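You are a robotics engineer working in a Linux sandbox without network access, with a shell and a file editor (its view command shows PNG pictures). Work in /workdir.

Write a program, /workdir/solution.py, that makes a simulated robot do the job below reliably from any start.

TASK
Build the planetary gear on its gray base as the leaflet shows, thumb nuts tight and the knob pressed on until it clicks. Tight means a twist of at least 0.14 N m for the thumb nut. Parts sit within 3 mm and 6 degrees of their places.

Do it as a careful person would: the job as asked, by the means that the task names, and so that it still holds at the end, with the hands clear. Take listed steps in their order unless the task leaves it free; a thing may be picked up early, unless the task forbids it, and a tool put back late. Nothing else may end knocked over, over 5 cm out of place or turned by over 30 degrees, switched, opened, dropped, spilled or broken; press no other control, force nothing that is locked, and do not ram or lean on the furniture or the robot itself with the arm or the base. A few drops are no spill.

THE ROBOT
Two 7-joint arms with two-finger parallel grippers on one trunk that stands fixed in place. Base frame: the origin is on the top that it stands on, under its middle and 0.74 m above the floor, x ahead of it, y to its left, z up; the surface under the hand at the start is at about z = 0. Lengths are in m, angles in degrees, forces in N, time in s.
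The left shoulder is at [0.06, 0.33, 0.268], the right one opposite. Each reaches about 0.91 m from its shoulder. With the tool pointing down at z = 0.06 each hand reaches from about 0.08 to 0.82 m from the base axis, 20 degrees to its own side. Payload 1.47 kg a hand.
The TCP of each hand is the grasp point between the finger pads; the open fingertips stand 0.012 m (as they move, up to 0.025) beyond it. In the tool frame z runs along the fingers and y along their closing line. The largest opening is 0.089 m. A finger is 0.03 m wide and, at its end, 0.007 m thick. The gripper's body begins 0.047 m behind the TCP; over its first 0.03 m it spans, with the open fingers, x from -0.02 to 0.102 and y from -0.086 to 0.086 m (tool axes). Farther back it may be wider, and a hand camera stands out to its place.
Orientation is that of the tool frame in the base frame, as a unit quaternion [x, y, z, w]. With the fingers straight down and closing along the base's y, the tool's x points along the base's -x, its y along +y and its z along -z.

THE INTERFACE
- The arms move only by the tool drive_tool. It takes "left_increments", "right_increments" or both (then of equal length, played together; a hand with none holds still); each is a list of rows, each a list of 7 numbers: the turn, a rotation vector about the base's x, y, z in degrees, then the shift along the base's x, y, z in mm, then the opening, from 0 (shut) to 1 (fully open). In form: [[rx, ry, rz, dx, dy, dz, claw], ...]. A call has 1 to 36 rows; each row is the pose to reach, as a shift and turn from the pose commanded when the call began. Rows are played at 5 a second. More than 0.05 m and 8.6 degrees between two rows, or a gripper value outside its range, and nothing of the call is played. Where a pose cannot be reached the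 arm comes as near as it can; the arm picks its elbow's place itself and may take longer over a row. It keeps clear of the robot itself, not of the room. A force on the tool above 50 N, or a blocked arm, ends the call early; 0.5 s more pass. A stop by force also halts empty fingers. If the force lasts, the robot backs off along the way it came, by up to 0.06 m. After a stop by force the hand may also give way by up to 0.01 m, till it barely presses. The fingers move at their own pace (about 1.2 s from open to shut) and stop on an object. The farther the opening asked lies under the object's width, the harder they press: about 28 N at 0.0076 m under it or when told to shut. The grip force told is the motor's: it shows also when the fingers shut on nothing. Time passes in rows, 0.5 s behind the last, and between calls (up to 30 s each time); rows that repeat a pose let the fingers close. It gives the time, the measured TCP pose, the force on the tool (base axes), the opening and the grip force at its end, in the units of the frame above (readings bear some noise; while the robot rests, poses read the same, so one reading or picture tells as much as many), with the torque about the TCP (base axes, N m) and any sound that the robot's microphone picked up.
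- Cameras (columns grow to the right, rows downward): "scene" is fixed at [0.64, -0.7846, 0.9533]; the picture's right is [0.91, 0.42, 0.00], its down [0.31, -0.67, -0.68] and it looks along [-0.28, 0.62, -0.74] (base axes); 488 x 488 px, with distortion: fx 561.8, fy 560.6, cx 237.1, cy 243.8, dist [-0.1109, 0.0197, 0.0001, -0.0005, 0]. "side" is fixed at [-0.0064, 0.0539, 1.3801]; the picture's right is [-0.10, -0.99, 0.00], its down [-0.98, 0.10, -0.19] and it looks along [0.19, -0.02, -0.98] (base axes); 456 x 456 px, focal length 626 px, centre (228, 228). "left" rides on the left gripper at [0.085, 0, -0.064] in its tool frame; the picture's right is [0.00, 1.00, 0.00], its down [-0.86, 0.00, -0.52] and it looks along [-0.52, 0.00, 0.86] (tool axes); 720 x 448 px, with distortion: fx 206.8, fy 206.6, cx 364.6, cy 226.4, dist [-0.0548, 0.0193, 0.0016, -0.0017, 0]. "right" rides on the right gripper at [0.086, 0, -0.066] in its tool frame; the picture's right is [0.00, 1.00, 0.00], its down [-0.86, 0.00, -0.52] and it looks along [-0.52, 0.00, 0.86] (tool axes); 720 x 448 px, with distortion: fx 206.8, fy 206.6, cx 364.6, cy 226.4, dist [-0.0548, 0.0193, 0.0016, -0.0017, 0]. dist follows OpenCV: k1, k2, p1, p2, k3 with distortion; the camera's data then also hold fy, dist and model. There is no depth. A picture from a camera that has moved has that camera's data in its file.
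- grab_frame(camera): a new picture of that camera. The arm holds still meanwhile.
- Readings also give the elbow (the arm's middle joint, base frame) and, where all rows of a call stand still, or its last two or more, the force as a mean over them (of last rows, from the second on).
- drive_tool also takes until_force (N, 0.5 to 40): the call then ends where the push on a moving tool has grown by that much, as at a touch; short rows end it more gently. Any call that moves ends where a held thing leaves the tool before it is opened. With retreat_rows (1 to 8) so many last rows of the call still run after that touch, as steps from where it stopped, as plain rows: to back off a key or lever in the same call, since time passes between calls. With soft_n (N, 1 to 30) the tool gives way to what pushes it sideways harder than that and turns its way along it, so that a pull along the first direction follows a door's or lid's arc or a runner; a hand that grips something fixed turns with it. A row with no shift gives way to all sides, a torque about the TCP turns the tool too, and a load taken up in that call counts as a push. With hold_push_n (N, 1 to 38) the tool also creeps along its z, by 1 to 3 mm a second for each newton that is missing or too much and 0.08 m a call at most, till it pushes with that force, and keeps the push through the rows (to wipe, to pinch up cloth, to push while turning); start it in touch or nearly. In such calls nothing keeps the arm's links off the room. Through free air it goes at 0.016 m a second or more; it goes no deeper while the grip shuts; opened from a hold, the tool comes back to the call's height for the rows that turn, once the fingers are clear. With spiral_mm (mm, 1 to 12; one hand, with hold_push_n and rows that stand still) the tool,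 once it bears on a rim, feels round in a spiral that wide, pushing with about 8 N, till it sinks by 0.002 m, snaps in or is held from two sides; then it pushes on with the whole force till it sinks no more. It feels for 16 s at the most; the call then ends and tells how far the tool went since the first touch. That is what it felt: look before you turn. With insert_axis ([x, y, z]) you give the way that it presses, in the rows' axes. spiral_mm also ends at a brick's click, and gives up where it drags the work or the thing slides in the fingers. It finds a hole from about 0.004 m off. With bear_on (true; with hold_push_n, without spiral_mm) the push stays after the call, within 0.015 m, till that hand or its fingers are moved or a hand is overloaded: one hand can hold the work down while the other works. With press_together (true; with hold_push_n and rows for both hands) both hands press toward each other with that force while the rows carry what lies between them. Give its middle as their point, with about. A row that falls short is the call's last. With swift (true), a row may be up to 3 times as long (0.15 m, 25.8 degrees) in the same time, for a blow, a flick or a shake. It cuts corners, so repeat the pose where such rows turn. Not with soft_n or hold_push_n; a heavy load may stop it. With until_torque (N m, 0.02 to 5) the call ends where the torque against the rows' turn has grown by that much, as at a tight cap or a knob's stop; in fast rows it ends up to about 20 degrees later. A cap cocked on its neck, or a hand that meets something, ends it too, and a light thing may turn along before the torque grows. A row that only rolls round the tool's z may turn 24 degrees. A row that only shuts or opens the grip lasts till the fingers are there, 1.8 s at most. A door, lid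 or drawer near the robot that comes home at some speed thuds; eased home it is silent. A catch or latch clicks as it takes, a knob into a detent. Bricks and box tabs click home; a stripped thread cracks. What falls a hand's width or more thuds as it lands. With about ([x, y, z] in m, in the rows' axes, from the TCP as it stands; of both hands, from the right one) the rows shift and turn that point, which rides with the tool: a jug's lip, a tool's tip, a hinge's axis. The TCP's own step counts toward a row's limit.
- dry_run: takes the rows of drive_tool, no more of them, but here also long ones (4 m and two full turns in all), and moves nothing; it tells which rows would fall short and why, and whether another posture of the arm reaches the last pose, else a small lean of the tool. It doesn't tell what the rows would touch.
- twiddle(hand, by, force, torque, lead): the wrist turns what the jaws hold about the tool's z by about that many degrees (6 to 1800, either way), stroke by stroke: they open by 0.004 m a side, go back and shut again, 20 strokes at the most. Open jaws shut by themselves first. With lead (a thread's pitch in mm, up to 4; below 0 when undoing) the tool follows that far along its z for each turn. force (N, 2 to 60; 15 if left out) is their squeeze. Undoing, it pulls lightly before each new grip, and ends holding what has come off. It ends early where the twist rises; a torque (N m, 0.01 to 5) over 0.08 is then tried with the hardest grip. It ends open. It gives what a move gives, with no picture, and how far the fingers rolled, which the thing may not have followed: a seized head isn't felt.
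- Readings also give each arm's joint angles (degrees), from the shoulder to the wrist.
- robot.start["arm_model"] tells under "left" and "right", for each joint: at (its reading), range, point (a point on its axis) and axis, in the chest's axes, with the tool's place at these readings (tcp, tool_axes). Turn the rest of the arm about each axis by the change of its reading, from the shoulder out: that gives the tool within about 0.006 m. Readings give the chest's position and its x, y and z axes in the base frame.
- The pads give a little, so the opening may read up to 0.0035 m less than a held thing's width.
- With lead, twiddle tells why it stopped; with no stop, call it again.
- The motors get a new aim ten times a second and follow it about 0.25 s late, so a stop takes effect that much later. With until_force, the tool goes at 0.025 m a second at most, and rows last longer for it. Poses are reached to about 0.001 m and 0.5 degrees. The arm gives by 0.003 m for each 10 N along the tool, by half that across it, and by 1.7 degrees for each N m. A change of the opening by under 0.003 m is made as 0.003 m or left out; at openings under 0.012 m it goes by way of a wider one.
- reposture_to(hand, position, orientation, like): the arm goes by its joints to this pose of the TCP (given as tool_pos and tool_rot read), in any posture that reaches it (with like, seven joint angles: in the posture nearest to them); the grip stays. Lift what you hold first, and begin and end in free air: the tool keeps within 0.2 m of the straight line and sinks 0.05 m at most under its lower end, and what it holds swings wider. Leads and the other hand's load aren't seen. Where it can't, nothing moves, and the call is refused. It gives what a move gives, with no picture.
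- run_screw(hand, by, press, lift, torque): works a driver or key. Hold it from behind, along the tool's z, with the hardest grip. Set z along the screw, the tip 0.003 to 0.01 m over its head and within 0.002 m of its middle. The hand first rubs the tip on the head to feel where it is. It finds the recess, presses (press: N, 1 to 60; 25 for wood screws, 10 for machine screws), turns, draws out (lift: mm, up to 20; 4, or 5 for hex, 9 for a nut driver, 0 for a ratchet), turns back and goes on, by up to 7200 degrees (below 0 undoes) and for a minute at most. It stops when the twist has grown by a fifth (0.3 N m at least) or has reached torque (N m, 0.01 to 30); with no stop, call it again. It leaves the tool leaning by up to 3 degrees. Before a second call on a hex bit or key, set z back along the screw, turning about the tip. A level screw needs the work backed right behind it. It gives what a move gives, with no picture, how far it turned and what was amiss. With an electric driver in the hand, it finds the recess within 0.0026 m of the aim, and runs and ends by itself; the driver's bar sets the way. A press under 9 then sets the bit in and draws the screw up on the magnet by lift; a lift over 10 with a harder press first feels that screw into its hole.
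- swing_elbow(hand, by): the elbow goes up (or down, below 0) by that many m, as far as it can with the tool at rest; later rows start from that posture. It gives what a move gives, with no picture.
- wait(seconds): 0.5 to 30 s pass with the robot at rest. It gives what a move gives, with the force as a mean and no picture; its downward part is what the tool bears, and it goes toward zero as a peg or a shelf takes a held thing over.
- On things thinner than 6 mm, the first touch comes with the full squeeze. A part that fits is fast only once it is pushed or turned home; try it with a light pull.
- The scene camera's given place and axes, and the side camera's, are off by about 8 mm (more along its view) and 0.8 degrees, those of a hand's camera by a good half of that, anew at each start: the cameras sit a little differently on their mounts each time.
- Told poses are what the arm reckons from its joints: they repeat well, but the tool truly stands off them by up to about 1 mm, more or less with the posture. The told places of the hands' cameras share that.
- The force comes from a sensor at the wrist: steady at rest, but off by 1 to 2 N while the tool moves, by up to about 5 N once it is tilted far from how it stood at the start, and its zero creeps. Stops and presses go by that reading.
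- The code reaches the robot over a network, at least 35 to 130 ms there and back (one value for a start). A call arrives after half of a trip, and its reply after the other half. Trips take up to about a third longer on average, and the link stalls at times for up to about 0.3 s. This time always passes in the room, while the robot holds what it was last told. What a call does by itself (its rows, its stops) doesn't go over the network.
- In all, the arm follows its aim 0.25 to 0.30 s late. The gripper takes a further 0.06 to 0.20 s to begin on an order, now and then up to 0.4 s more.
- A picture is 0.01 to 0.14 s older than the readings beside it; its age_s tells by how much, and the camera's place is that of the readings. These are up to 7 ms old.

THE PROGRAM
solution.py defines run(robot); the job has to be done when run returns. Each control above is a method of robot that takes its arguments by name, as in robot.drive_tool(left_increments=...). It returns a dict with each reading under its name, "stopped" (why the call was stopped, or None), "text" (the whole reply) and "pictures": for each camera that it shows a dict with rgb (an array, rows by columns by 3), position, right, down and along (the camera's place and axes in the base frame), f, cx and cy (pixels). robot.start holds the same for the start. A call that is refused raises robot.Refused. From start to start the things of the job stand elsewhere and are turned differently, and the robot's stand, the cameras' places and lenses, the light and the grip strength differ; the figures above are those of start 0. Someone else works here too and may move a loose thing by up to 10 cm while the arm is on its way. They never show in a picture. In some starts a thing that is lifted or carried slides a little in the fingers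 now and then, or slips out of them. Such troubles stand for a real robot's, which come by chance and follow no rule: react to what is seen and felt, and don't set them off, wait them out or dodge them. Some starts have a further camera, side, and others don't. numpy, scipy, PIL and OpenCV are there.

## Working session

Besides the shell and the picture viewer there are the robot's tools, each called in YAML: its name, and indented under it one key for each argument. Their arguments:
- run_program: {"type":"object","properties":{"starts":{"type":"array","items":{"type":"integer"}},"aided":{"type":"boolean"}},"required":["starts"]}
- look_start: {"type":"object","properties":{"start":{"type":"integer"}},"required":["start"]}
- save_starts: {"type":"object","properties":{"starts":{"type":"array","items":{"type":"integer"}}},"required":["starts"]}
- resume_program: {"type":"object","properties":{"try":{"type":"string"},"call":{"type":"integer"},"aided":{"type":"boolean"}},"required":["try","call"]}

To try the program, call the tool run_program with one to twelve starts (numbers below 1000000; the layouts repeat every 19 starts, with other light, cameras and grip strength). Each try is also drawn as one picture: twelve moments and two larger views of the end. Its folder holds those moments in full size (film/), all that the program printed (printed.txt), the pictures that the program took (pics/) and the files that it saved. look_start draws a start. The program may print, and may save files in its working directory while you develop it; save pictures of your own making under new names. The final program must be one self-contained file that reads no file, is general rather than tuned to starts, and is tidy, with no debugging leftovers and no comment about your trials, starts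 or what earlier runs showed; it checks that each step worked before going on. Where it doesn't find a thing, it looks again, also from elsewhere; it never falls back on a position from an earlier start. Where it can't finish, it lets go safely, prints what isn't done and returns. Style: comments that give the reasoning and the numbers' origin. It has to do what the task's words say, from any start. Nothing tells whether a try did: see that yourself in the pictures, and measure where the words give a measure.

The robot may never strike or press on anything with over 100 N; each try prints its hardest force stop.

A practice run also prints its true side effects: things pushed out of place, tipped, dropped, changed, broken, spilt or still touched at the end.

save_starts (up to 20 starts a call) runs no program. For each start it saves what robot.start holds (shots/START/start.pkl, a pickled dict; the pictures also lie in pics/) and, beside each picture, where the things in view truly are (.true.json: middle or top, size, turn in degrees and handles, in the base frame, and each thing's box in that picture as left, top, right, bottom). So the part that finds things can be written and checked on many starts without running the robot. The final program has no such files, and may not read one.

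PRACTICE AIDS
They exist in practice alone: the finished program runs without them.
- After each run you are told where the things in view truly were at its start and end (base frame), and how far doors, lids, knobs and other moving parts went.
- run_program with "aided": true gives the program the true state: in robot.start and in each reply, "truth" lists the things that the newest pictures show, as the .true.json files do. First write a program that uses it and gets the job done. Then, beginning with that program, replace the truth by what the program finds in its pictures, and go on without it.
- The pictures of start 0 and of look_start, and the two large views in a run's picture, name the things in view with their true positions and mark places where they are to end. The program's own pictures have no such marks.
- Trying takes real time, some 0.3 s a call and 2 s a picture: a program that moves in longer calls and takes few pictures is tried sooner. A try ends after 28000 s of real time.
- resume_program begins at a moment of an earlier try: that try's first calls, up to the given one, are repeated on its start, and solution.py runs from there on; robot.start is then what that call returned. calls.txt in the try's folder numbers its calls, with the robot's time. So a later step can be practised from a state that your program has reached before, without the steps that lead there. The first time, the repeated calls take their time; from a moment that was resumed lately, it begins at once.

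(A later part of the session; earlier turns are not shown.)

```bash
cd /workdir; cat src/i_build.py
```

```text
# ---------------------------------------------------------------------------------------------
# Building
# ---------------------------------------------------------------------------------------------

# The leaflet's steps in their order, each as a part and its place on the base.
LEAFLET = [(shape, xy) for shape, places in (
    (BEARING, MIDDLE), (PIN, PIN_HOLES), (BUSHING, PIN_HOLES), (PLANET, PIN_HOLES), (SUN, MIDDLE), (RING, MIDDLE),
    (SPACER, STUDS), (CARRIER, MIDDLE), (NUT, STUDS), (KNOB, MIDDLE)) for xy in places]


def is_fit_to_set_in(held):
    """The long parts leave a leaning hand room above the gear; the others have to be held just as planned."""
    if held.shape in (PIN, SUN):
        return held.axis[2] < -0.5
    planned = np.array([0, 0, TIP + HANDLING[held.shape].tip])
    return held.axis[2] < -0.99 and (np.abs(held.pos - planned)[::2] < 4 * MM).all()


class Builder(Porter):
    """Builds the parts in, one after the other."""

    home = False    # whether the present part was felt to go in: a nut till it was tight, the knob till it clicked

    def phase(self, shape):
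        """The turn on the base at which a part's teeth or holes fit, or None for a round part."""
        planets = [thing.yaw for thing in self.seated if thing.shape is PLANET]
        # The planets have 15 teeth, the sun 12 and the ring 42.
        mean = np.angle(np.exp(15j * np.radians(planets)).sum(), deg=True) / 15
        return {PLANET: mean, SUN: -mean * 15 / 12, RING: mean * 15 / 42, CARRIER: 0.0}.get(shape)

    def seat(self, arm, shape, xy):
        """A part in its place, where this arm reckons that to be."""
        thing = Thing(shape, at(xy, HANDLING[shape].seat), spin(self.phase(shape) or 0))
        thing = thing.out_of(arm.base.pos, arm.base.rot)
        thing.among = self.built(arm)
        return thing

    def is_in(self, arm):
        """Whether the held part is down in its place. Where it doesn't seem so, it may have slid in the fingers."""
        how = HANDLING[arm.held.shape]
        low = how.release + np.clip((how.entry - how.release) / 3, 1.2 * MM, 3.5 * MM)
        if arm.load.pos[2] > low:
            self.inspect(arm)
        return arm.load.pos[2] < low

    def probe(self, arm, pos, rot, caught, **push):
        """Lowers the held part toward a pose till it bears; if it has caught, it is lifted first. Gives if it is in."""
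        if caught:
            z = arm.load.pos[2]
            arm.rise(arm.aim[2] + 3 * MM, step=0.003)
            self.lower(arm, at(pos, z + 2 * MM), rot)
        self.lower(arm, pos, rot, **push)
        return self.is_in(arm)

    def seek_pocket(self, arm, place, rot):
        """Tries the bearing at one spot after another. Gives whether it went in.

        The spiral's push would tip so flat a part in the fingers. The spots spread as in a sunflower till
        it sinks into the pocket's chamfer, about 1 mm wide and deep; then they gather where it sank deepest.
        """
        touches = np.zeros((0, 3))
        for k in range(30):
            middle, radius = place, 0.6 * MM * math.sqrt(k)
            depths = np.percentile(touches[:, 2], 75) - touches[:, 2] if k else np.zeros(1)
            if depths.max() > 0.7 * MM:
                middle, radius = np.average(touches, 0, np.exp(depths / (0.3 * MM))), 0.3 * MM
            spot = at(middle[:2] + polar(radius, k * 137.5), HANDLING[BEARING].release)
            if self.probe(arm, spot, rot, k > 0, step=0.0005, until_force=2):
                return True
            touches = np.r_[touches, [arm.load.pos]]
        return False

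    def feel_in(self, arm, place, rot):
        """Lowers the held part onto its place, feeling for it where it catches. Gives whether it went in."""
        shape, how = arm.held.shape, HANDLING[arm.held.shape]
        x, y = (unit(at(arm.rot.apply(axis), 0.0)) for axis in (X, Y))
        # The spiral finds a single hole. The ring and the carrier have to be right in their turn as well,
        # so they are lifted and tried a little aside instead.
        # An offset is given as steps along the pads, across them and in the turn; a step is about the part's play.
        if shape in (RING, CARRIER):
            offsets = [(0, 0, 0), (0, 0, 0), (1, 0, 0), (-1, 0, 0), (0, 0, 1), (0, 0, -1), (0, 1, 0), (0, -1, 0),
                       (2, 0, 0), (-2, 0, 0), (0, 0, 2), (0, 0, -2)]
        else:
            offsets = [(0, 0, 0), (0, 0, 1), (0, 0, -1)]
        keyed = self.phase(shape) is not None
        beyond = 6 * MM if shape is NUT else MM if how.release == how.seat else 0
        for k, (along, across, twist) in enumerate(offsets):
            aside = place + (along * x + across * y) * (0.6 if shape is CARRIER else 1.1) * MM
            turned = spin(keyed * twist * math.degrees(0.6 * MM / shape.radius)) * rot
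            if self.probe(arm, at(aside, how.release - beyond), turned, k > 0,
                          step=0.002, until_force=4 if shape is NUT else 8):
                return True
            if shape not in (RING, CARRIER):
                z = arm.load.pos[2]
                self.base_in_doubt |= not arm.feel(2 + k)
                if arm.load.pos[2] < z - 3 * MM:
                    place = arm.load.pos
                if self.is_in(arm):
                    return True
        return False

    def set_in(self, arm, seat):
        """Carries the held part to its place and into it. Gives whether it went in; if not, it is lifted again."""
        shape, how = seat.shape, HANDLING[seat.shape]
        step = 15 if self.phase(shape) is None else shape.period
        rot = self.bring(arm, at(seat.pos, how.release), [seat.rot * spin(a) for a in np.arange(0, 359, step)])
        if rot is None:
            return False
        self.lower(arm, at(seat.pos, how.entry + 30 * MM), rot, step=0.02)
        if not self.base_stands(arm, self.inspect(arm)):
            self.base_in_doubt = True
            raise Setback("the base seems to have moved")
        if shape not in (RING, CARRIER) or is_fit_to_set_in(arm.held):
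            self.lower(arm, at(seat.pos, how.entry + 3 * MM), rot, step=0.005, until_force=4)
            if (self.seek_pocket if shape is BEARING else self.feel_in)(arm, seat.pos, rot):
                return True
        self.lift(arm)
        return False

    def tighten(self, arm):
        """Runs a nut down its stud till the wrist feels it tight. Gives whether it did.

        The thread's pitch is 1 mm, so it takes about 6 turns. 0.14 N m are asked for; the pads slip
        at little more than 0.2 N m, and the last calls ask less in case the grip is weak.
        """
        how, torques = HANDLING[NUT], [0.22, 0.22, 0.22, 0.19, 0.17, 0.16]
        way = min(arm.load.pos[2], how.entry) - how.seat
        arm.held, self.base_in_doubt = None, True
        while torques:
            # The hand follows the thread even where the pads slip, so it is given one spare turn at a time.
            reply = self.robot.twiddle(hand=arm.side, by=float(np.clip(way / MM * 360 + 180, 360, 1800)), lead=1,
                                       torque=torques[0] if way > 0 else torques.pop(0), force=15)
            stop = arm.finish(reply, guarded=True)
            arm.aim, arm.aim_rot, arm.aim_gap = arm.pos, arm.rot, arm.gap
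            if "torque asked" in str(stop):
                return True
            way -= max(reply["fingers rolled"], 180) / 360 * MM
            arm.drive(at(arm.aim, how.seat + max(way, 0) + how.tip + TIP), tool(arm.yaw))
        return False

    def press(self, arm):
        """Presses the knob on, which takes about 18 N. Gives whether it clicked."""
        for force in (22, 30, 38):
            arm.drive(arm.aim - Z * 10 * MM, step=0.002, until_force=force)
            if "snap" in str(arm.reply.get("heard")):
                return True
        return False

    def tamp(self, arm, seat, aside=(0.0, 0.0)):
        """Presses with the shut fingers on a part that may lie askew in its seat. Gives whether it is down there."""
        down = seat.pos + at(aside, seat.shape.height + TIP)
        arm.drive(down + Z * (seat.shape.height + 2 * MM), gap=0.0, step=0.005, until_force=4)
        arm.steer(down - Z * 2 * MM, arm.aim_rot, step=0.001, until_force=6)
        if arm.pos[2] > down[2] + 1.5 * MM:
            arm.feel(2)
            self.base_in_doubt = True
        is_down = arm.pos[2] < down[2] + 1.5 * MM
        self.let_go(arm)
        return is_down

    def level_ring(self, arm, seat, ring):
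        """Presses down the high side of a ring that is part way on; it leaves no room for a finger inside it."""
        side, self.home = bearing_of(-ring.axis), False
        aside = polar(58 * MM, side)    # the middle of its wall
        if any(self.go(arm, at(seat.pos[:2] + aside, TRAVEL_Z), tool(side + quarter)) for quarter in (-90, 90)):
            self.tamp(arm, seat, aside)

    def on_the_way(self, seat):
        """A part in its place, and at each height above it where it may have caught."""
        how = HANDLING[seat.shape]
        return [seat.moved(Z * z) for z in np.arange(0, how.entry - how.seat + 3 * MM, 3 * MM)]

    def check(self, seat, view):
        """The part just let go, if a picture shows it in its place; else None."""
        freedoms = [shift(Z, 2 * MM), turn(Z, 3), shift(X, 0.1 * MM), shift(Y, 0.1 * MM)]
        rots = spins(PLANET) if seat.shape is PLANET else [seat.rot]
        fits = [Thing(seat.shape, thing.pos, rot, seat.among).fit([view], freedoms)
                for thing in self.on_the_way(seat) for rot in rots]
        best = max(fits, key=lambda thing: thing.merit + 0.05 * self.sits(thing, seat))
        least = LEAST_MERIT[RING] if seat.shape is RING else min(FAINT * LEAST_MERIT[seat.shape], 0.2)
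        return best if self.sits(best, seat) and best.merit > least else None

    def read_planets(self, arm, view):
        """Measures how the planets are turned, as the sun may have turned them on its way in."""
        built = self.built(arm)
        for planet, where in zip(self.seated, built[-len(self.seated):]):
            if planet.shape is PLANET:
                others = [thing for thing in built if thing is not where]
                seen = max((Thing(PLANET, where.pos, rot, others).fit([view], ON_A_LEVEL) for rot in spins(PLANET)),
                           key=lambda thing: thing.merit)
                if seen.merit > LEAST_MERIT[PLANET]:
                    planet.rot = spin(seen.yaw - arm.base.yaw)

    @staticmethod
    def sits(thing, seat):
        """Pictures tell a small part's height to 3 mm only, but one that catches stands at least 6 mm too high.

        The ring can catch on one side alone; being large, it is also told better.
        """
        off, (height, tilt) = thing.middle - seat.middle, (2 * MM, 2.5) if seat.shape is RING else (3.5 * MM, 5)
        return np.linalg.norm(off[:2]) < 2.5 * MM and abs(off[2]) < height and thing.tilt < tilt

    def recover(self, shape, xy, places):
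        """Seeks a missing part near each place in turn. Gives it if it sits in its seat, else enters it as loose."""
        places = [(place, True) for place in places]
        while places:
            place, first = places.pop(0)
            arm, views = self.look_round(place)
            if len(views) < 2:
                continue
            seat = self.seat(arm, shape, xy)
            guesses = self.on_the_way(seat)
            if shape is PIN and self.known(RACK):   # it may have slid back into its hole
                guesses += self.pins(self.known(RACK), {0, 1, 2} - set(self.racked))
            nearby = [guess for guess in guesses if np.linalg.norm(guess.pos[:2] - place) < 0.14]
            thing = self.search(shape, place, arm, views, nearby)
            # It takes more to believe that it is elsewhere after it was felt to go in.
            least = max(0.75 * LEAST_MERIT[shape], 0.3) + 0.08 * self.home
            if thing and thing.merit > least:
                off = thing.middle - seat.middle
                if shape is BEARING and np.linalg.norm(off) < 6 * MM:
                    if self.go(arm, at(seat.pos, TRAVEL_Z), arm.aim_rot) and self.tamp(arm, seat):
                        return seat.within(arm.base.pos, arm.base.rot)
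                elif self.sits(thing, seat) and (self.home or shape not in (NUT, KNOB)):
                    return thing.within(arm.base.pos, arm.base.rot)
                elif shape is RING and np.linalg.norm(off[:2]) < 5 * MM and thing.bottom < 30 * MM:
                    self.level_ring(arm, seat, thing)
                    raise Lost("it lay askew", seat.pos)
                thing = next((pin for pin in guesses if pin.hole is not None and alike(pin, thing)), thing)
                self.racked += [thing.hole] * (thing.hole is not None)
                self.things.append(thing)
                return None
            if self.home:   # it shows too faintly to tell, but nowhere else either
                return seat.within(arm.base.pos, arm.base.rot)
            if first and thing and thing.merit > least - 0.06 and np.linalg.norm(thing.middle[:2] - place) > 40 * MM:
                places.insert(0, (thing.middle[:2], False))     # it is worth a closer look
        return None

    def attempt(self, shape, xy, tries):
        """One attempt at a step. Gives the part, in the base's frame, if it is then built in."""
        self.home = False
        if not self.known(shape):
            self.survey(0.03 * (tries % 3 - 1))
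        if not self.known(shape):
            last_seen = [thing.pos[:2] for thing in self.missed[::-1] if thing.shape is shape]
            return self.recover(shape, xy, [*last_seen, self.base, *np.array(self.spots())])
        thing = self.known(shape)
        # The more attempts have failed, the more room is asked for; but the last ones go for it where it lies.
        if tries < 10 and self.is_hemmed_in(thing, tries * 0.5 * MM):
            self.draw_out(thing)
        # The ring and the carrier need all the accuracy that a hold taken from the bare table has.
        exact = thing.stands or shape not in (RING, CARRIER)
        arm = self.take(thing)
        seat = self.seat(arm, shape, xy)
        # A nut or the knob that is already on its shaft may cling to it, and is only driven home.
        if shape not in (NUT, KNOB) or np.linalg.norm((arm.load.pos - seat.pos)[:2]) > 3 * MM:
            self.lift(arm)
            if not (exact and is_fit_to_set_in(arm.held) and self.set_in(arm, seat)):
                thing = self.set_down(arm)
                if thing.axis[2] < 0.99:
                    return self.recover(shape, xy, [thing.middle[:2]])
                self.things.append(Thing(shape, at(thing.pos, 0.0), spin(thing.yaw)))
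                return None
        seat.rot, hold = spin(arm.load.yaw), arm.aim
        self.home = self.tighten(arm) if shape is NUT else self.press(arm) if shape is KNOB else True
        self.let_go(arm)
        if shape is BEARING:    # a picture hardly shows if it lies askew in its pocket
            self.home = self.tamp(arm, seat)
        view = arm.view()
        thing = self.check(seat, view)
        if not (thing and self.home):
            raise Lost("it doesn't seem to sit in its place", seat.pos)
        if shape is SUN:
            self.read_planets(arm, view)
        if shape is PLANET and self.seated[-1].shape is PLANET:
            # The sun goes in only if all planets are turned alike; feeling for the pin may have turned this one.
            off = wrap(self.seat(arm, shape, xy).yaw - thing.yaw, PLANET.period)
            if abs(off) > 3:
                arm.drive(hold + Z * MM, step=0.005, until_force=5)
                arm.drive(gap=0.0)
                arm.drive(rot=spin(off) * arm.aim_rot)
                self.let_go(arm)
                thing = self.check(seat, arm.view()) or thing
        return thing.within(arm.base.pos, arm.base.rot)

    def clear_hands(self):
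        """Sets down what a hand still holds, and raises both."""
        for arm in self.arms:
            if arm.held:
                self.lift(arm)
                self.things.append(self.set_down(arm))
            elif arm.aim[2] < TRAVEL_Z - MM:
                self.let_go(arm)
                arm.rise(TRAVEL_Z)

    def build_in(self, shape, xy):
        """One step of the leaflet, with as many attempts as it takes, up to sixteen."""
        trouble, self.home, self.tried = None, False, []
        for tries in range(16):
            try:
                if trouble:
                    self.clear_hands()
                if self.base_in_doubt:
                    self.follow_base()
                if isinstance(trouble, Lost):
                    thing = self.recover(shape, xy, [trouble.place])
                else:
                    thing = self.attempt(shape, xy, tries)
                trouble = None
                if thing:
                    self.seated.append(Thing(shape, at(xy, HANDLING[shape].seat), spin(thing.yaw)))
                    return
            except (Setback, self.robot.Refused) as why:
                print(f"The {shape.name}: {why}.")
                trouble = why
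        raise Stuck(f"the {shape.name} could not be built in")

    def prepare(self):
        """Finds the base, calibrates both cameras on it and looks where the parts are."""
        guess = self.find_base()
        for arm in self.arms:
            if not self.calibrate(arm, guess):
                raise Stuck(f"the {arm.side} camera could not be calibrated")
            self.base, guess = self.left.base.pos[:2], (*arm.base.pos[:2], arm.base.yaw)
        self.survey()


def run(robot):
    builder = Builder(robot)
    try:
        builder.prepare()
        for shape, xy in LEAFLET:
            builder.build_in(shape, xy)
        print("The planetary gear is built.")
    except Exception as why:    # whatever went wrong, the hands have to let go safely
        print(f"Stopped: {why}. Not done:", ", ".join(shape.name for shape, _ in LEAFLET[len(builder.seated):]))
    try:
        builder.clear_hands()
        for arm in builder.arms:
            builder.park(arm)
    except (Stuck, Setback, robot.Refused) as why:
        print(f"The hands could not be parked: {why}.")
```

```bash
cd /workdir; cat src/h_job.py
```

```text
# ---------------------------------------------------------------------------------------------
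# Taking parts and setting them down
# ---------------------------------------------------------------------------------------------

Handling = namedtuple("Handling", "tip width entry release seat")
# In mm: how high the fingertips hold a part and how wide it is there; then the heights of its
# underside where it first meets the gear, where the fingers let go, and where it belongs.
# Parts are held as deep as the gear leaves room for, so that a slide doesn't lose them at once.
HANDLING = {shape: Handling(*np.array(sizes) * MM) for shape, sizes in {
    BEARING: (5.5, 22, 18, 13.3, 11.5), PIN: (17, 8, 18, 6, 6), BUSHING: (6, 12, 52, 18, 18),
    PLANET: (13.5, 20, 52, 22, 22), SUN: (32, 8, 24, 12, 12), RING: (7, 17, 34, 27.5, 18),
    SPACER: (3, 14, 57, 35, 18), CARRIER: (8, 26, 76, 44, 44), NUT: (14, 21, 56.3, 56.3, 50),
    KNOB: (13, 29.3, 76, 66, 64)}.items()}
CARRY_Z = 0.16      # TCP height with a part: even the sun, slid to the fingertips, then clears the studs
PAD_ENDS = np.array([[-15 * MM, 0, TIP], [15 * MM, 0, TIP]])
AMPLE = 8 * MM      # more room than this for the hand is no better

# A hand at a part: the part, the tool's pose, the part's width there, the drawbacks, counted as room lost,
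# the arm and the fingers' opening.
Way = namedtuple("Way", "part pos rot width cost arm gap", defaults=[None, 0.0])
DETOUR = 9 * MM     # the cost of a hold from which the part has to be set down and taken anew


def upright_holds(thing):
    """The ways to hold a part that stands, or is tipped by up to 40 degrees."""
    shape, how = thing.shape, HANDLING[thing.shape]
    if shape is RING:   # by its wall, at a gap: the inner pad then rests evenly on two teeth
        places = [(polar(57.5 * MM, a), a + quarter) for a in np.arange(42) * shape.period for quarter in (-90, 90)]
    else:   # the hand comes straight down, so the pads have to pass a tipped part on both sides
        up = thing.rot.inv().apply(Z)
        places = [((0, 0), bearing_of(up) + a) for a in range(0, 360, 15)
                  if abs(np.hypot(*up[:2]) * math.sin(math.radians(a))) * (shape.height - how.tip) < 3 * MM]
    # In a tight spot it is held higher up, or near an end of the pads. Beside the arm's own column the
    # hand has to lean; it then holds 4 mm from the pads' lower corner, which keeps that off the table.
    holds = [(0, along, z) for along in (0, -10, 10) for z in {how.tip, max(how.tip, shape.height - 8 * MM)}]
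    holds += [(lean, -11 * np.sign(lean), how.tip + 4 * MM * abs(math.sin(math.radians(lean))))
              for lean in (15, -15, 30, -30, 45, -40)]
    for lean, along, z in holds:
        cost = 0.0 if z == how.tip and not along else DETOUR + abs(lean) / 15 * MM
        for xy, yaw in places:
            rot = tool(yaw, lean)
            pos = at(xy, z) - rot.apply([along * MM, 0, TIP])
            yield Way(thing, thing.pos + thing.rot.apply(pos), thing.rot * rot, how.width, cost)


def fallen_holds(thing):
    """The ways to hold a part that lies on its side or its head.

    The hand can lean from -40 to 55 degrees over the table, so one grip can turn a part by a
    quarter. It is held at 4/5 of its length, which keeps the pads off the table when it is stood up.
    """
    shape, heading, across = thing.shape, bearing_of(thing.axis), 2 * thing.shape.radius
    # Each as: the hand's yaw and lean, the place along the pads (mm) and along the part, width, cost.
    if thing.axis[2] < -0.75:
        holds = [(yaw, lean, 0, 0.8, across, cost)
                 for yaw in range(0, 360, 15) for lean, cost in ((-30, 0), (0, DETOUR))]
    else:
        holds = [(heading, 55, -15, 0.8, across, 0), (heading, 45, -15, 0.8, across, MM)]
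        # Where there's no room for that, it is fetched out as it lies: by its sides, or end to end.
        holds += [(heading + half, lean, along, share, across, DETOUR + (abs(along) / 10 + abs(share - 0.5)) * MM)
                  for half in (0, 180) for lean, along in ((0, 0), (0, -10), (0, 10), (25, -11), (-25, 11))
                  for share in (0.2, 0.5, 0.8)]
        if abs(thing.axis[2]) < 0.35:
            length = shape.height + across * abs(thing.axis[2])
            holds += [(heading + quarter, 0, along, 0.5, length, DETOUR + 2 * MM)
                      for quarter in (-90, 90) for along in (0, -10, 10)]
    for yaw, lean, along, share, width, cost in holds:
        point, rot = thing.pos + thing.axis * share * shape.height, tool(yaw, lean)
        for deep, risk in ((12 * MM, 0), (4 * MM, 2 * MM)):     # how far the pads reach below its axis
            z = max(thing.bottom + 1.2 * MM, point[2] - deep, 1.2 * MM) - rot.apply(PAD_ENDS)[:, 2].min()
            yield Way(thing, at(point - rot.apply([along * MM, 0, TIP]), z), rot, width, cost + risk)


def tool_for(held, pos, rot):
    """The pose of the tool that puts a held part at this pose."""
    turned = rot * held.rot.inv()
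    return pos - turned.apply(held.pos), turned


def leans_alike(one, other):
    """Whether two ways use the same hand at the same lean."""
    return one.arm is other.arm and abs(one.rot.apply(X)[2] - other.rot.apply(X)[2]) < 0.1


def akin(one, other, angle=17):
    """Whether two ways are so much alike that what hinders one hinders the other."""
    return (leans_alike(one, other) and np.linalg.norm((one.pos - other.pos)[:2]) < 25 * MM
            and (one.rot * other.rot.inv()).magnitude() < math.radians(angle))


class Porter(Cell):
    """Takes loose parts, carries them and sets them down."""

    def __init__(self, robot):
        super().__init__(robot)
        self.tried = []     # the ways used in the present step; after a setback others are favoured

    def room(self, way, but):
        """The hand's distance from all but one part. While the fingers close, 2 mm are as good as ample."""
        opened, closed = (self.clearance(way.pos, way.rot, gap, but) for gap in (way.gap, way.width))
        return min(opened, max(closed, 4 * closed))

    def best(self, ways, but=None):
        """The way that leaves the hand most room for its cost, or None. Among equals the wrist stays mid-range."""
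        def cost(way):
            off = wrap(bearing_of(way.rot.apply(Y)) - 90 - way.arm.bearing(way.pos) - 180)
            return way.cost + abs(off) * 0.015 * MM

        chosen, most = None, -math.inf
        for price, way in sorted(((cost(way), way) for way in ways), key=lambda entry: entry[0]):
            if AMPLE - price <= most:
                break
            # An overlap counts fourfold, but isn't ruled out: the hand goes down by feel.
            room = self.room(way, but)
            merit = min(AMPLE, room, 4 * room) - price - 5 * MM * sum(akin(way, other) for other in self.tried)
            if merit > most and room > -4 * MM and all(way.arm.posture(at(way.pos, z), spin(a) * way.rot) is not None
                                                       for z, a in ((way.pos[2], -5), (CARRY_Z, 5))):
                chosen, most = way, merit
        return chosen

    def ways_to_take(self, thing):
        """All ways to take a part. The left hand, on the base's side, is preferred, and 7 mm to spare at each pad."""
        ends = [thing]
        if thing.shape in EITHER_WAY and thing.axis[2] < 0.3:
            top = thing.pos + thing.axis * thing.shape.height
            ends.append(Thing(thing.shape, top, thing.rot * tool(0), thing.among))
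        # The robot keeps its fingers 4 mm off its columns. Opened wider, they come down on both sides of that zone.
        spares = (20, 7) if self.column_near(thing.middle) else (7, 3)
        return [way._replace(arm=arm, gap=min(way.width + 2 * spare * MM, FULL_GAP),
                             cost=way.cost + 4 * MM * (second + (arm is self.right)))
                for end in ends for way in (upright_holds if end.axis[2] > 0.75 else fallen_holds)(end)
                for arm in self.arms for second, spare in enumerate(spares)]

    def approach(self, thing):
        """Brings a hand over a loose part. Gives the way to take it."""
        ways = self.ways_to_take(thing)
        for _ in range(30):
            way = self.best(ways, thing)
            if way is None:
                break
            if self.go(way.arm, at(way.pos, TRAVEL_Z), way.rot):
                way.arm.drive(gap=way.gap, rest=0)
                if way.arm.reaches(way.pos):
                    return way
            # The robot is in its own way. Another turn of the hand seldom helps; another lean or hand does.
            ways = [other._replace(cost=other.cost + 5 * MM * leans_alike(other, way))
                    for other in ways if not akin(other, way, 6)]
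            self.tried.append(way)
        self.things.remove(thing)
        self.missed.append(thing)
        raise Setback("no hand can get at it")

    def is_hemmed_in(self, thing, room):
        """Whether a part has fallen onto the table or the base where the fingers have less than this room."""
        if thing.stands or thing.hole is not None or thing.bottom > BASE_TOP + 4 * MM:
            return False
        way = self.best(self.ways_to_take(thing), thing)
        return way is None or self.room(way, thing) < room

    def ways_out(self, thing):
        """Shifts that bring a part away from its neighbours, the best first, each with a hand's pose on top of it."""
        def room(move):
            own = thing.moved(move).posts()
            return (np.linalg.norm(own[:, None, :2] - posts[:, :2], axis=2) - own[:, None, 2] - posts[:, 2]).min()

        arm, others = self.looker(thing.pos), [one for one in self.things + self.built(self.left) if one is not thing]
        posts = np.concatenate([other.posts() for other in others])
        posts, own = posts[posts[:, 3] > thing.bottom + 3 * MM], thing.posts()
        tops = own[own[:, 3] > own[:, 3].max() - MM]
        heading, shares = bearing_of(thing.axis), np.linspace(0, 1, 5)
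        ways = [Way(thing, at(top, top[3]) - rot.apply([along * MM, 0, TIP]), rot, 0.0, 0.0, arm) for top in tops
                for rot in (tool(heading + a) for a in range(0, 360, 30)) for along in (0, -10, 10)]
        moves = [at(polar(length * MM, heading + a), 0.0) for length in (15, 30, 45) for a in range(0, 360, 15)]
        for move in sorted((move for move in moves if room(move) > room(0.0)), key=room, reverse=True):
            if all(thing.moved(share * move + Z * MM).sunk(others) < 0.02 for share in shares[1:]):
                way = self.best([way for way in ways if all(
                    self.clearance(way.pos + share * move, way.rot, 0.0, thing) > 0 for share in shares)], thing)
                if way:
                    yield move, way

    def draw_out(self, thing):
        """Draws a part out of a tight spot, if there is a way, with the shut fingers pressed lightly on top of it."""
        for move, way in self.ways_out(thing):
            arm = way.arm
            if self.go(arm, at(way.pos, TRAVEL_Z), way.rot):
                self.tried.append(way)
                arm.drive(gap=0.0)
                arm.steer(way.pos - Z * 4 * MM, way.rot, step=0.003, until_force=2)
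                if arm.pos[2] < way.pos[2] + 4 * MM:
                    # The pads' rubber holds it better than what it lies on. The base stays put up to 4 N sideways.
                    arm.drive(arm.aim + move, step=0.002, hold_push_n=3)
                    arm.aim, self.base_in_doubt = arm.pos, True
                arm.rise(TRAVEL_Z, step=0.01)
                self.things.remove(thing)
                raise Lost("it had to be drawn out of a tight spot", thing.middle + move)

    def known(self, shape, near=None):
        """The loose part of a kind that is surest, or the one at a place."""
        things = [thing for thing in self.things if thing.shape is shape]
        if near is not None:
            things = [thing for thing in things if np.linalg.norm((thing.pos - near)[:2]) < 12 * MM]
        return max(things, key=lambda thing: thing.rank, default=None)

    def look_closely(self, way):
        """Lowers the fingertips to 15 mm above a part and looks at it. Gives it, or None if it isn't there."""
        arm, part = way.arm, way.part
        above = part.posts()[:, 3].max() + 15 * MM - (way.pos + way.rot.apply(PAD_ENDS))[:, 2].min()
        if arm.drive(way.pos + Z * above, way.rot, way.gap, step=0.005, rest=2, until_force=5):
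            raise Setback("the hand met something on its way down")
        sign = part if part.hole is None else part.among[0]     # a pin shows faintly, its rack plainly
        seen = sign.moved().fit([arm.view()], ON_A_LEVEL)
        if seen.merit < FAINT * LEAST_MERIT[sign.shape] or np.linalg.norm(seen.middle - sign.middle) > 4 * MM:
            return None
        return part.within(sign.pos, sign.rot).out_of(seen.pos, seen.rot)

    def take(self, thing):
        """Closes a hand on a loose part. Gives the arm that holds it."""
        shape, way = thing.shape, self.approach(thing)
        arm = way.arm
        self.tried.append(way)
        if thing.stands or thing.hole is not None:
            # Things may have been moved meanwhile, so the part and its neighbours are looked for anew.
            self.note(arm.view(), KINDS)
            thing = self.known(shape, thing.pos)
            way = thing and self.best([other for other in self.ways_to_take(thing) if akin(other, way)], thing)
            if not way:
                raise Setback("things no longer stand where they were seen")
        held, seen = way.part.within(way.pos, way.rot), self.look_closely(way)
        if seen is None and thing.hole is not None:
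            raise Setback("the rack is no longer where it was seen")
        self.things.remove(thing)
        if seen is None:
            raise Lost("it is no longer where it was seen", thing.middle)
        pos, rot = tool_for(held, seen.pos, seen.rot)
        arm.steer(pos, rot, step=0.005 if thing.stands else 0.002, until_force=4)
        if np.linalg.norm(arm.pos - pos) > 3.5 * MM:
            raise Lost("the fingers didn't get down beside it", thing.middle)
        arm.drive(gap=0.0)
        if thing.hole is not None:
            self.racked.remove(thing.hole)
        if abs(arm.gap - HANDLING[shape].width) > 2.5 * MM if thing.stands else arm.gap < 4 * MM:
            raise Lost("the fingers didn't close on it", thing.middle)
        # The pads have centred it between them; along them it is where it stood.
        arm.held = seen.within(arm.pos, arm.rot)
        arm.held.pos[1] = held.pos[1]
        return arm

    def back_off(self, arm):
        """Draws a hand away from a column; fingers that have closed within 4 mm of one aren't moved along it."""
        column = self.column_near(arm.pos)
        if column:
            arm.drive(arm.aim + at(polar(10 * MM, column.bearing(arm.pos)), 2 * MM), step=0.003, until_force=9)

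    def lift(self, arm):
        """Lifts the held part, by feel at first: it may stand in a hole or between others. None weighs over 3 N."""
        self.back_off(arm)
        if arm.drive(at(arm.aim, min(arm.aim[2] + 20 * MM, CARRY_Z)), step=0.003, rest=0, until_force=9):
            self.let_go(arm)
            self.base_in_doubt = True
            raise Lost("it is held fast", arm.pos)
        arm.rise(CARRY_Z, step=0.02)

    def inspect(self, arm):
        """Looks whether the held part has slid up or down in the fingers, and where it now is. Gives the picture."""
        view, thing = arm.view(), arm.load
        thing.among = self.built(arm)[1:]
        x, y, z = arm.rot.as_matrix().T
        if thing.shape is RING:     # held at its rim, it also turns in the fingers
            freedoms = [shift(x, 2 * MM), shift(y, 0.5 * MM), shift(Z, 2 * MM), turn(Z, 3), turn(x, 1), turn(y, 3)]
        else:
            freedoms = [shift(x, 0.2 * MM), shift(y, 0.2 * MM), shift(Z, 2 * MM), turn(Z, 0.5)]
        depth = thing.shape.height - HANDLING[thing.shape].tip
        same = thing.moved().fit([view], freedoms, WIDE if thing.shape is RING else (2, 1.5, 1.2))
        slid = max((thing.moved(-Z * s).fit([view], freedoms) for s in np.arange(-8 * MM, depth, 3 * MM)),
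                   key=lambda other: other.merit)
        # Little of a part shows between the black pads, so a slide is believed only where it is plain.
        if slid.merit > max(same.merit + 0.15, 0.33) and abs(slid.pos[2] - thing.pos[2]) > 3 * MM:
            arm.held = slid.within(arm.pos, arm.rot)
        elif thing.shape is RING:
            arm.held = same.within(arm.pos, arm.rot)
        return view

    def bring(self, arm, pos, rots):
        """Carries the held part to above a place, in the turn that leaves most room. Gives that turn, or None."""
        shape, gap = arm.held.shape, arm.gap + 7 * MM
        way = self.best([Way(Thing(shape, pos, rot), *tool_for(arm.held, pos, rot), gap, 0.0, arm, gap)
                         for rot in rots])
        if way is None or not self.go(arm, at(way.pos, CARRY_Z), way.rot):
            return None
        self.tried.append(way)
        return way.part.rot

    def lower(self, arm, pos, rot, **options):
        """Steers the held part to a pose. Gives the reason of a stop, or None."""
        return arm.steer(*tool_for(arm.held, pos, rot), **options)

    def let_go(self, arm):
        """Opens the fingers a little and draws them up, clear of the part."""
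        arm.held = None
        arm.drive(gap=max(arm.gap + 7 * MM, arm.aim_gap))
        self.back_off(arm)
        arm.rise(arm.aim[2] + 45 * MM, step=0.01)

    def is_handy(self, thing):
        """Whether the left hand could take a part at no cost."""
        return self.best([way for way in self.ways_to_take(thing) if way.cost == 0]) is not None

    def set_down(self, arm):
        """Puts the held part on free table, handy for the left hand: upright, else on its side. Gives it."""
        def beyond_hand(rest):
            """By how much the lean that this rest takes lies outside the hand's range, -40 to 55 degrees."""
            return max(abs(lean - math.copysign(rest, lean) - 7.5) - 47.5 - slack, 0)

        held, shape = arm.held, arm.held.shape
        lean = math.degrees(math.atan2(held.axis[0], -held.axis[2]))
        # A squat part that is let go at up to 25 degrees from a rest finds it by itself; a slender one falls over.
        slack = 0 if shape in (PIN, SUN) else 25
        tilt = min(RESTS[shape], key=lambda rest: (beyond_hand(rest), rest))
        upright, lean = tilt == 0, float(np.clip(lean - math.copysign(tilt, lean), -40, 55))
        if abs(held.axis[1]) > 0.5:     # held end to end, it can't be stood up
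            upright, lean = False, 0.0
        rots = [tool(yaw, lean) * held.rot for yaw in range(0, 360, 30)]
        z = max(shape.depth(rots[0]), MM - tool(0, lean).apply(PAD_ENDS - held.pos)[:, 2].min())
        posts = np.concatenate([thing.posts() for thing in self.things + self.built(arm)])
        # The other kit begins 0.45 m to the right of the base.
        places = [np.array([x, y]) for x in np.arange(0.2, 0.5, 0.02)
                  for y in np.arange(max(-0.14, self.base[1] - 0.34), self.base[1] + 0.3, 0.02)]
        room = [(np.linalg.norm(posts[:, :2] - xy, axis=1) - posts[:, 2]).min() for xy in places]
        for k in np.argsort(room)[::-1]:
            pos = at(places[k], z)
            if room[k] < shape.radius + 10 * MM:
                break
            if not 0.3 < self.left.distance(pos) < 0.58:
                continue
            if upright:
                handy = rots if self.is_handy(Thing(shape, at(pos, 0.0), spin(0))) else []
            else:
                handy = [rot for rot in rots if self.is_handy(Thing(shape, pos, rot))]
            rot = self.bring(arm, pos, handy)
            if rot is not None:
                self.lower(arm, pos + Z * 30 * MM, rot, step=0.02)
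                self.lower(arm, pos - Z * 12 * MM, rot, step=0.002, until_force=2)
                thing = arm.load
                self.let_go(arm)
                return thing
        raise Stuck("there is no free place to set a part down")
```

```bash
cd /workdir; cat src/a_head.py src/b_arm.py; grep -n 'hardest' -r runs/05*/*.txt | head; ls runs/051_start116 | head -20
```

```text
"""Builds the planetary gear of the leaflet on its gray base.

Only the two hand cameras are used. Each is first calibrated on the base, whose outline and holes
are known. Every part is then looked at from straight above, taken from the top, looked at again
in the fingers, set in by feel and checked in a picture before the next one is fetched. A part that
has been moved, or has slipped out of the fingers, is sought from four sides, stood up and taken anew.

Lengths are in m and angles in degrees unless a name or a comment says otherwise.
"""
import math
from collections import namedtuple

import cv2
import numpy as np
from scipy.ndimage import gaussian_filter1d
from scipy.optimize import least_squares
from scipy.spatial.transform import Rotation

MM = 0.001
X, Y, Z = np.eye(3)


class Stuck(Exception):
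    """The job can't be carried on; the text says why."""


class Setback(Exception):
    """One attempt has failed; another may work."""


class Lost(Setback):
    """A part is not where it should be; it has to be sought near the place given."""

    def __init__(self, why, place):
        super().__init__(why)
        self.place = place[:2]


def polar(radius, angle):
    a = np.radians(angle)
    return np.stack([radius * np.cos(a), radius * np.sin(a)], -1)


def bearing_of(v):
    return math.degrees(math.atan2(v[1], v[0]))


def wrap(angle, period=360.0):
    return (angle + period / 2) % period - period / 2


def at(xy, z):
    """Points with these x and y, at the height z."""
    xy = np.asarray(xy, float)[..., :2]
    return np.concatenate([xy, np.broadcast_to(z, xy.shape[:-1])[..., None]], -1)


def unit(v):
    return v / np.maximum(np.linalg.norm(v, axis=-1, keepdims=True), 1e-12)


def spin(angle):
    """A turn about the upright."""
    return Rotation.from_euler("z", angle, degrees=True)


# ---------------------------------------------------------------------------------------------
# The arms
# ---------------------------------------------------------------------------------------------

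FULL_GAP = 89 * MM
TIP = 25 * MM           # the fingertips stand this far beyond the TCP at openings under 40 mm
CAMERA_OUT = 85 * MM    # from the tool's axis
TRAVEL_Z = 0.14         # TCP height of an empty hand: its tips clear the finished gear by 29 mm


def tool(yaw, lean=0.0):
    """Fingers down. At yaw 0 the camera is on the -x side; a lean above 0 raises the camera."""
    return Rotation.from_euler("ZY", [yaw, 180 + lean], degrees=True)


def hand_balls(gap):
    """The hand as balls (x, y, z, radius) in the tool frame, sized from the robot's description."""
    balls = [(85, 0, -66, 22), (50, 0, -85, 20), (0, 0, -87, 40), (-50, 0, -135, 35),
             (0, 0, -165, 50), (0, 0, -235, 55)]
    for s in (-1, 1):
        y = gap / MM / 2
        balls += [(x, s * (y + 3.5), 21.5, 3.5) for x in (-12, -6, 0, 6, 12)]                   # the pad's end
        balls += [(x, s * (y + 3.5), z, 3.5) for x in (-12, 12) for z in (14, 6, -2, -10)]      # its sides
        balls += [(x, s * (y + 10.5), 13.5, 3.5) for x in (-5, 5)]                              # its backing
        balls += [(0, s * (y + 16), -18, 12), (0, s * 52, -45, 15), (0, s * 45, -87, 40)]
    return np.array(balls) * MM


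class Arm:
    """One arm with its hand and camera."""

    def __init__(self, robot, side):
        self.robot, self.side, self.reply = robot, side, robot.start
        self.sign = 1 if side == "left" else -1
        model = robot.start["arm_model"][side]
        self.shoulder = np.array(robot.start["chest position"]) + model["point"][1]
        self.shoulder[:2] = (np.array(robot.start["chest position"]) + model["point"][0])[:2]
        self.limits = np.array(model["range"])
        self.aim, self.aim_rot, self.aim_gap = self.pos, self.rot, FULL_GAP
        self.mount = np.zeros(6)    # the correction of its camera's told place
        self.base = None        # the base as this arm reckons it
        self.wall = math.inf    # y of the wall on the left
        self.parked = False
        self.held = None        # the part in its fingers, in the tool frame

    def read(self, name):
        return np.array(self.reply[f"{self.side}_{name}"], float)

    @property
    def pos(self):
        return self.read("tool_pos")

    @property
    def rot(self):
        return Rotation.from_quat(self.read("tool_rot"))

    @property
    def gap(self):
        return float(self.read("finger_gap"))

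    @property
    def yaw(self):
        return bearing_of(self.aim_rot.apply([0, 1, 0])) - 90

    @property
    def load(self):
        """The held part in the robot's frame."""
        return self.held.out_of(self.pos, self.rot)

    def bearing(self, xy):
        return bearing_of(np.asarray(xy)[:2] - self.shoulder[:2])

    def distance(self, xy):
        return float(np.linalg.norm(np.asarray(xy)[:2] - self.shoulder[:2]))

    def within_reach(self, pos, least=0.215):
        """The nearest place, on the same line from the shoulder, where the hand can point down."""
        b = self.bearing(pos)
        for distance in np.arange(np.clip(self.distance(pos), least, 0.68), 0.69, 0.01):
            pos = at(self.shoulder[:2] + polar(distance, b), pos[2])
            if self.posture(pos, tool(b + 180)) is not None:
                break
        return pos

    def posture(self, pos, rot):
        """Joint angles with the elbow straight above the arm's line, or None if there are none.

        Left to itself the arm lets its elbow drift outward, toward the wall; in this posture it
        takes the least room. The link sizes are those of the arm's model.
        """
        upper, upper_bend = math.hypot(0.293, 0.0525), math.atan2(0.0525, 0.293)
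        fore, fore_bend = math.hypot(0.3425, 0.0775), math.atan2(0.0775, 0.3425)
        flange = pos - rot.apply([0, 0, 0.247]) - self.shoulder
        wrist = flange - at(polar(0.076, bearing_of(flange)), 0.0)
        for _ in range(30):     # the wrist's 76 mm offset turns with the forearm, hence the loop
            span = np.linalg.norm(wrist)
            if not 0.1 < span < upper + fore - 0.008:
                return None
            slant = math.acos(wrist[2] / span)
            j2 = slant - math.acos((upper ** 2 + span ** 2 - fore ** 2) / (2 * upper * span)) - upper_bend
            pitch = slant + math.acos((fore ** 2 + span ** 2 - upper ** 2) / (2 * fore * span)) + fore_bend
            j1 = math.atan2(wrist[1], wrist[0])
            j5, j6, j7 = (Rotation.from_euler("ZY", [j1, pitch]).inv() * rot).as_euler("ZYZ")
            miss = flange + rot.apply(at(polar(0.076, -math.degrees(j7)), 0.0)) - wrist
            if np.linalg.norm(miss) < MM:
                joints = np.degrees([j1, j2, 0, pitch - j2, j5, j6, j7])
                joints[::2] *= -self.sign
                joints[6] = wrap(joints[6] - 180)
                free = (joints > self.limits[:, 0] + 2) & (joints < self.limits[:, 1] - 2)
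                # Near the shoulder the elbow leans back, and its housing stands 0.11 m to the side.
                elbow = self.shoulder[1] + upper * math.sin(j2 + upper_bend) * math.sin(j1)
                bulge = 0.11 * math.cos(j1) + 0.055 * abs(math.sin(j1))
                return joints if free.all() and elbow + bulge < self.wall else None
            wrist = wrist + 0.6 * miss
        return None

    def finish(self, reply, guarded=False):
        """Takes a reply. After a stop the next rows count from where the hand stands."""
        self.reply, self.parked, stop = reply, False, reply["stopped"]
        if stop:
            self.aim, self.aim_rot = self.pos, self.rot
        if self.held and (self.gap < 4 * MM or "left the tool" in str(stop)):     # the thinnest part is 8 mm wide
            self.held = None
            raise Lost("it slipped out of the fingers", self.pos)
        if stop and not guarded:
            raise Setback(stop)
        return stop

    def drive(self, pos=None, rot=None, gap=None, step=0.03, rest=1, **options):
        """A straight move in rows of the given step. Gives the reason of a stop, or None."""
        pos = self.aim if pos is None else np.asarray(pos, float)
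        rot = self.aim_rot if rot is None else rot
        self.aim_gap = self.aim_gap if gap is None else min(gap, FULL_GAP)
        shift, turn = pos - self.aim, (rot * self.aim_rot.inv()).as_rotvec(degrees=True)
        n = min(36 - rest, math.ceil(max(np.linalg.norm(shift) / step, np.linalg.norm(turn) / 8, 1)))
        rows = [[*map(float, turn * k / n), *map(float, shift * k / n / MM), self.aim_gap / FULL_GAP]
                for k in [*range(1, n + 1)] + [n] * rest]
        reply = self.robot.drive_tool(**{f"{self.side}_increments": rows}, **options)
        self.aim, self.aim_rot = pos, rot
        return self.finish(reply, guarded=bool(options))

    def reaches(self, pos):
        """Whether the hand could go straight to a place; the arm may be in its own way."""
        reply = self.robot.dry_run(**{f"{self.side}_increments": [[0, 0, 0, *map(float, (pos - self.aim) / MM), 0.5]]})
        return f"{self.side} hand would fall short" not in reply

    def steer(self, pos, rot, **options):
        """Like drive, but adds what the arm fell short of its last aim: friction holds it back alike on a like way."""
        return self.drive(pos + self.aim - self.pos, self.aim_rot * self.rot.inv() * rot, **options)

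    def feel(self, width):
        """Feels in a spiral of this width (mm) for a hole, and pushes the part in. Gives whether it found one."""
        found = self.drive(rest=4, hold_push_n=8, spiral_mm=width, insert_axis=[0, 0, -1])
        self.aim, self.aim_rot = self.pos, self.rot
        return bool(found)

    def rise(self, z, step=0.03):
        if self.aim[2] < z:
            self.drive(at(self.aim, z), step=step, rest=0)

    def travel(self, pos, rot):
        """A move by the joints through free air. Gives whether the hand got there."""
        joints = self.posture(pos, rot)
        if joints is None:
            return False
        try:
            reply = self.robot.reposture_to(hand=self.side, position=[*map(float, pos)],
                                            orientation=[*map(float, rot.as_quat())], like=[*map(float, joints)])
        except self.robot.Refused:
            return False
        self.aim, self.aim_rot = np.asarray(pos, float), rot
        self.finish(reply)
        return np.linalg.norm(self.pos - pos) < 5 * MM

    def view(self):
        """A new picture of this hand's camera."""
        view = View(self.robot.grab_frame(camera=self.side)["pictures"][self.side], self.mount)
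        if self.base is not None:
            view.spare_fingers(self.pos, self.rot, self.gap)
        return view

cal.pkl
calls.txt
film
film.png
log.txt
pics
printed.txt
search062.pkl
search103.pkl
solution.py
```

```bash
cd /workdir; sed -n 130,137p runs/051_start116/calls.txt | cut -c1-600; tail -20 runs/051_start116/printed.txt | cut -c1-300; grep -l 'passed its limit' runs/*/log.txt | tr '\n' ' '; echo; grep -B3 'STOP the force on the tool passed its limit' runs/04*/log.txt runs/05*/log.txt | cut -c1-220 | tail -40
```

```text
130 174.5 s drive_tool
131 175.9 s drive_tool
132 177.4 s drive_tool
133 179.4 s drive_tool
134 183.4 s drive_tool
135 184.5 s drive_tool
136 185.6 s drive_tool
137 187.2 s drive_tool
The bearing: stopped in row 2 (left hand): the force on the tool passed its limit at 50 N 
The planet gear: it is no longer where it was seen.
The carrier: the base seems to have moved.
The planetary gear is built.
runs/051_start116/log.txt 
runs/051_start116/log.txt- 131 driv l 177 [315.4 278.9 90.2] y120.3 F[-0.1 0.0 0.5] T[0.01 -0.03 0.02] g28.7   
runs/051_start116/log.txt- 132 driv l 179 [315.0 278.7 60.9] y120.3 F[-0.1 0.0 0.5] T[0.00 -0.03 0.01] g0.0 {'until_force': 4}  
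runs/051_start116/log.txt- 133 driv l 183 [315.6 278.6 46.4] y120.3 F[-0.3 0.1 2.7] T[-0.01 0.01 0.02] g0.0 {'until_force': 6}  
runs/051_start116/log.txt: 134 driv l 184 [316.4 278.9 47.3] y120.3 F[0.2 -0.1 0.7] T[0.01 0.00 0.02] g13.2  STOP the force on the tool passed its limit at 50 N (th 
```

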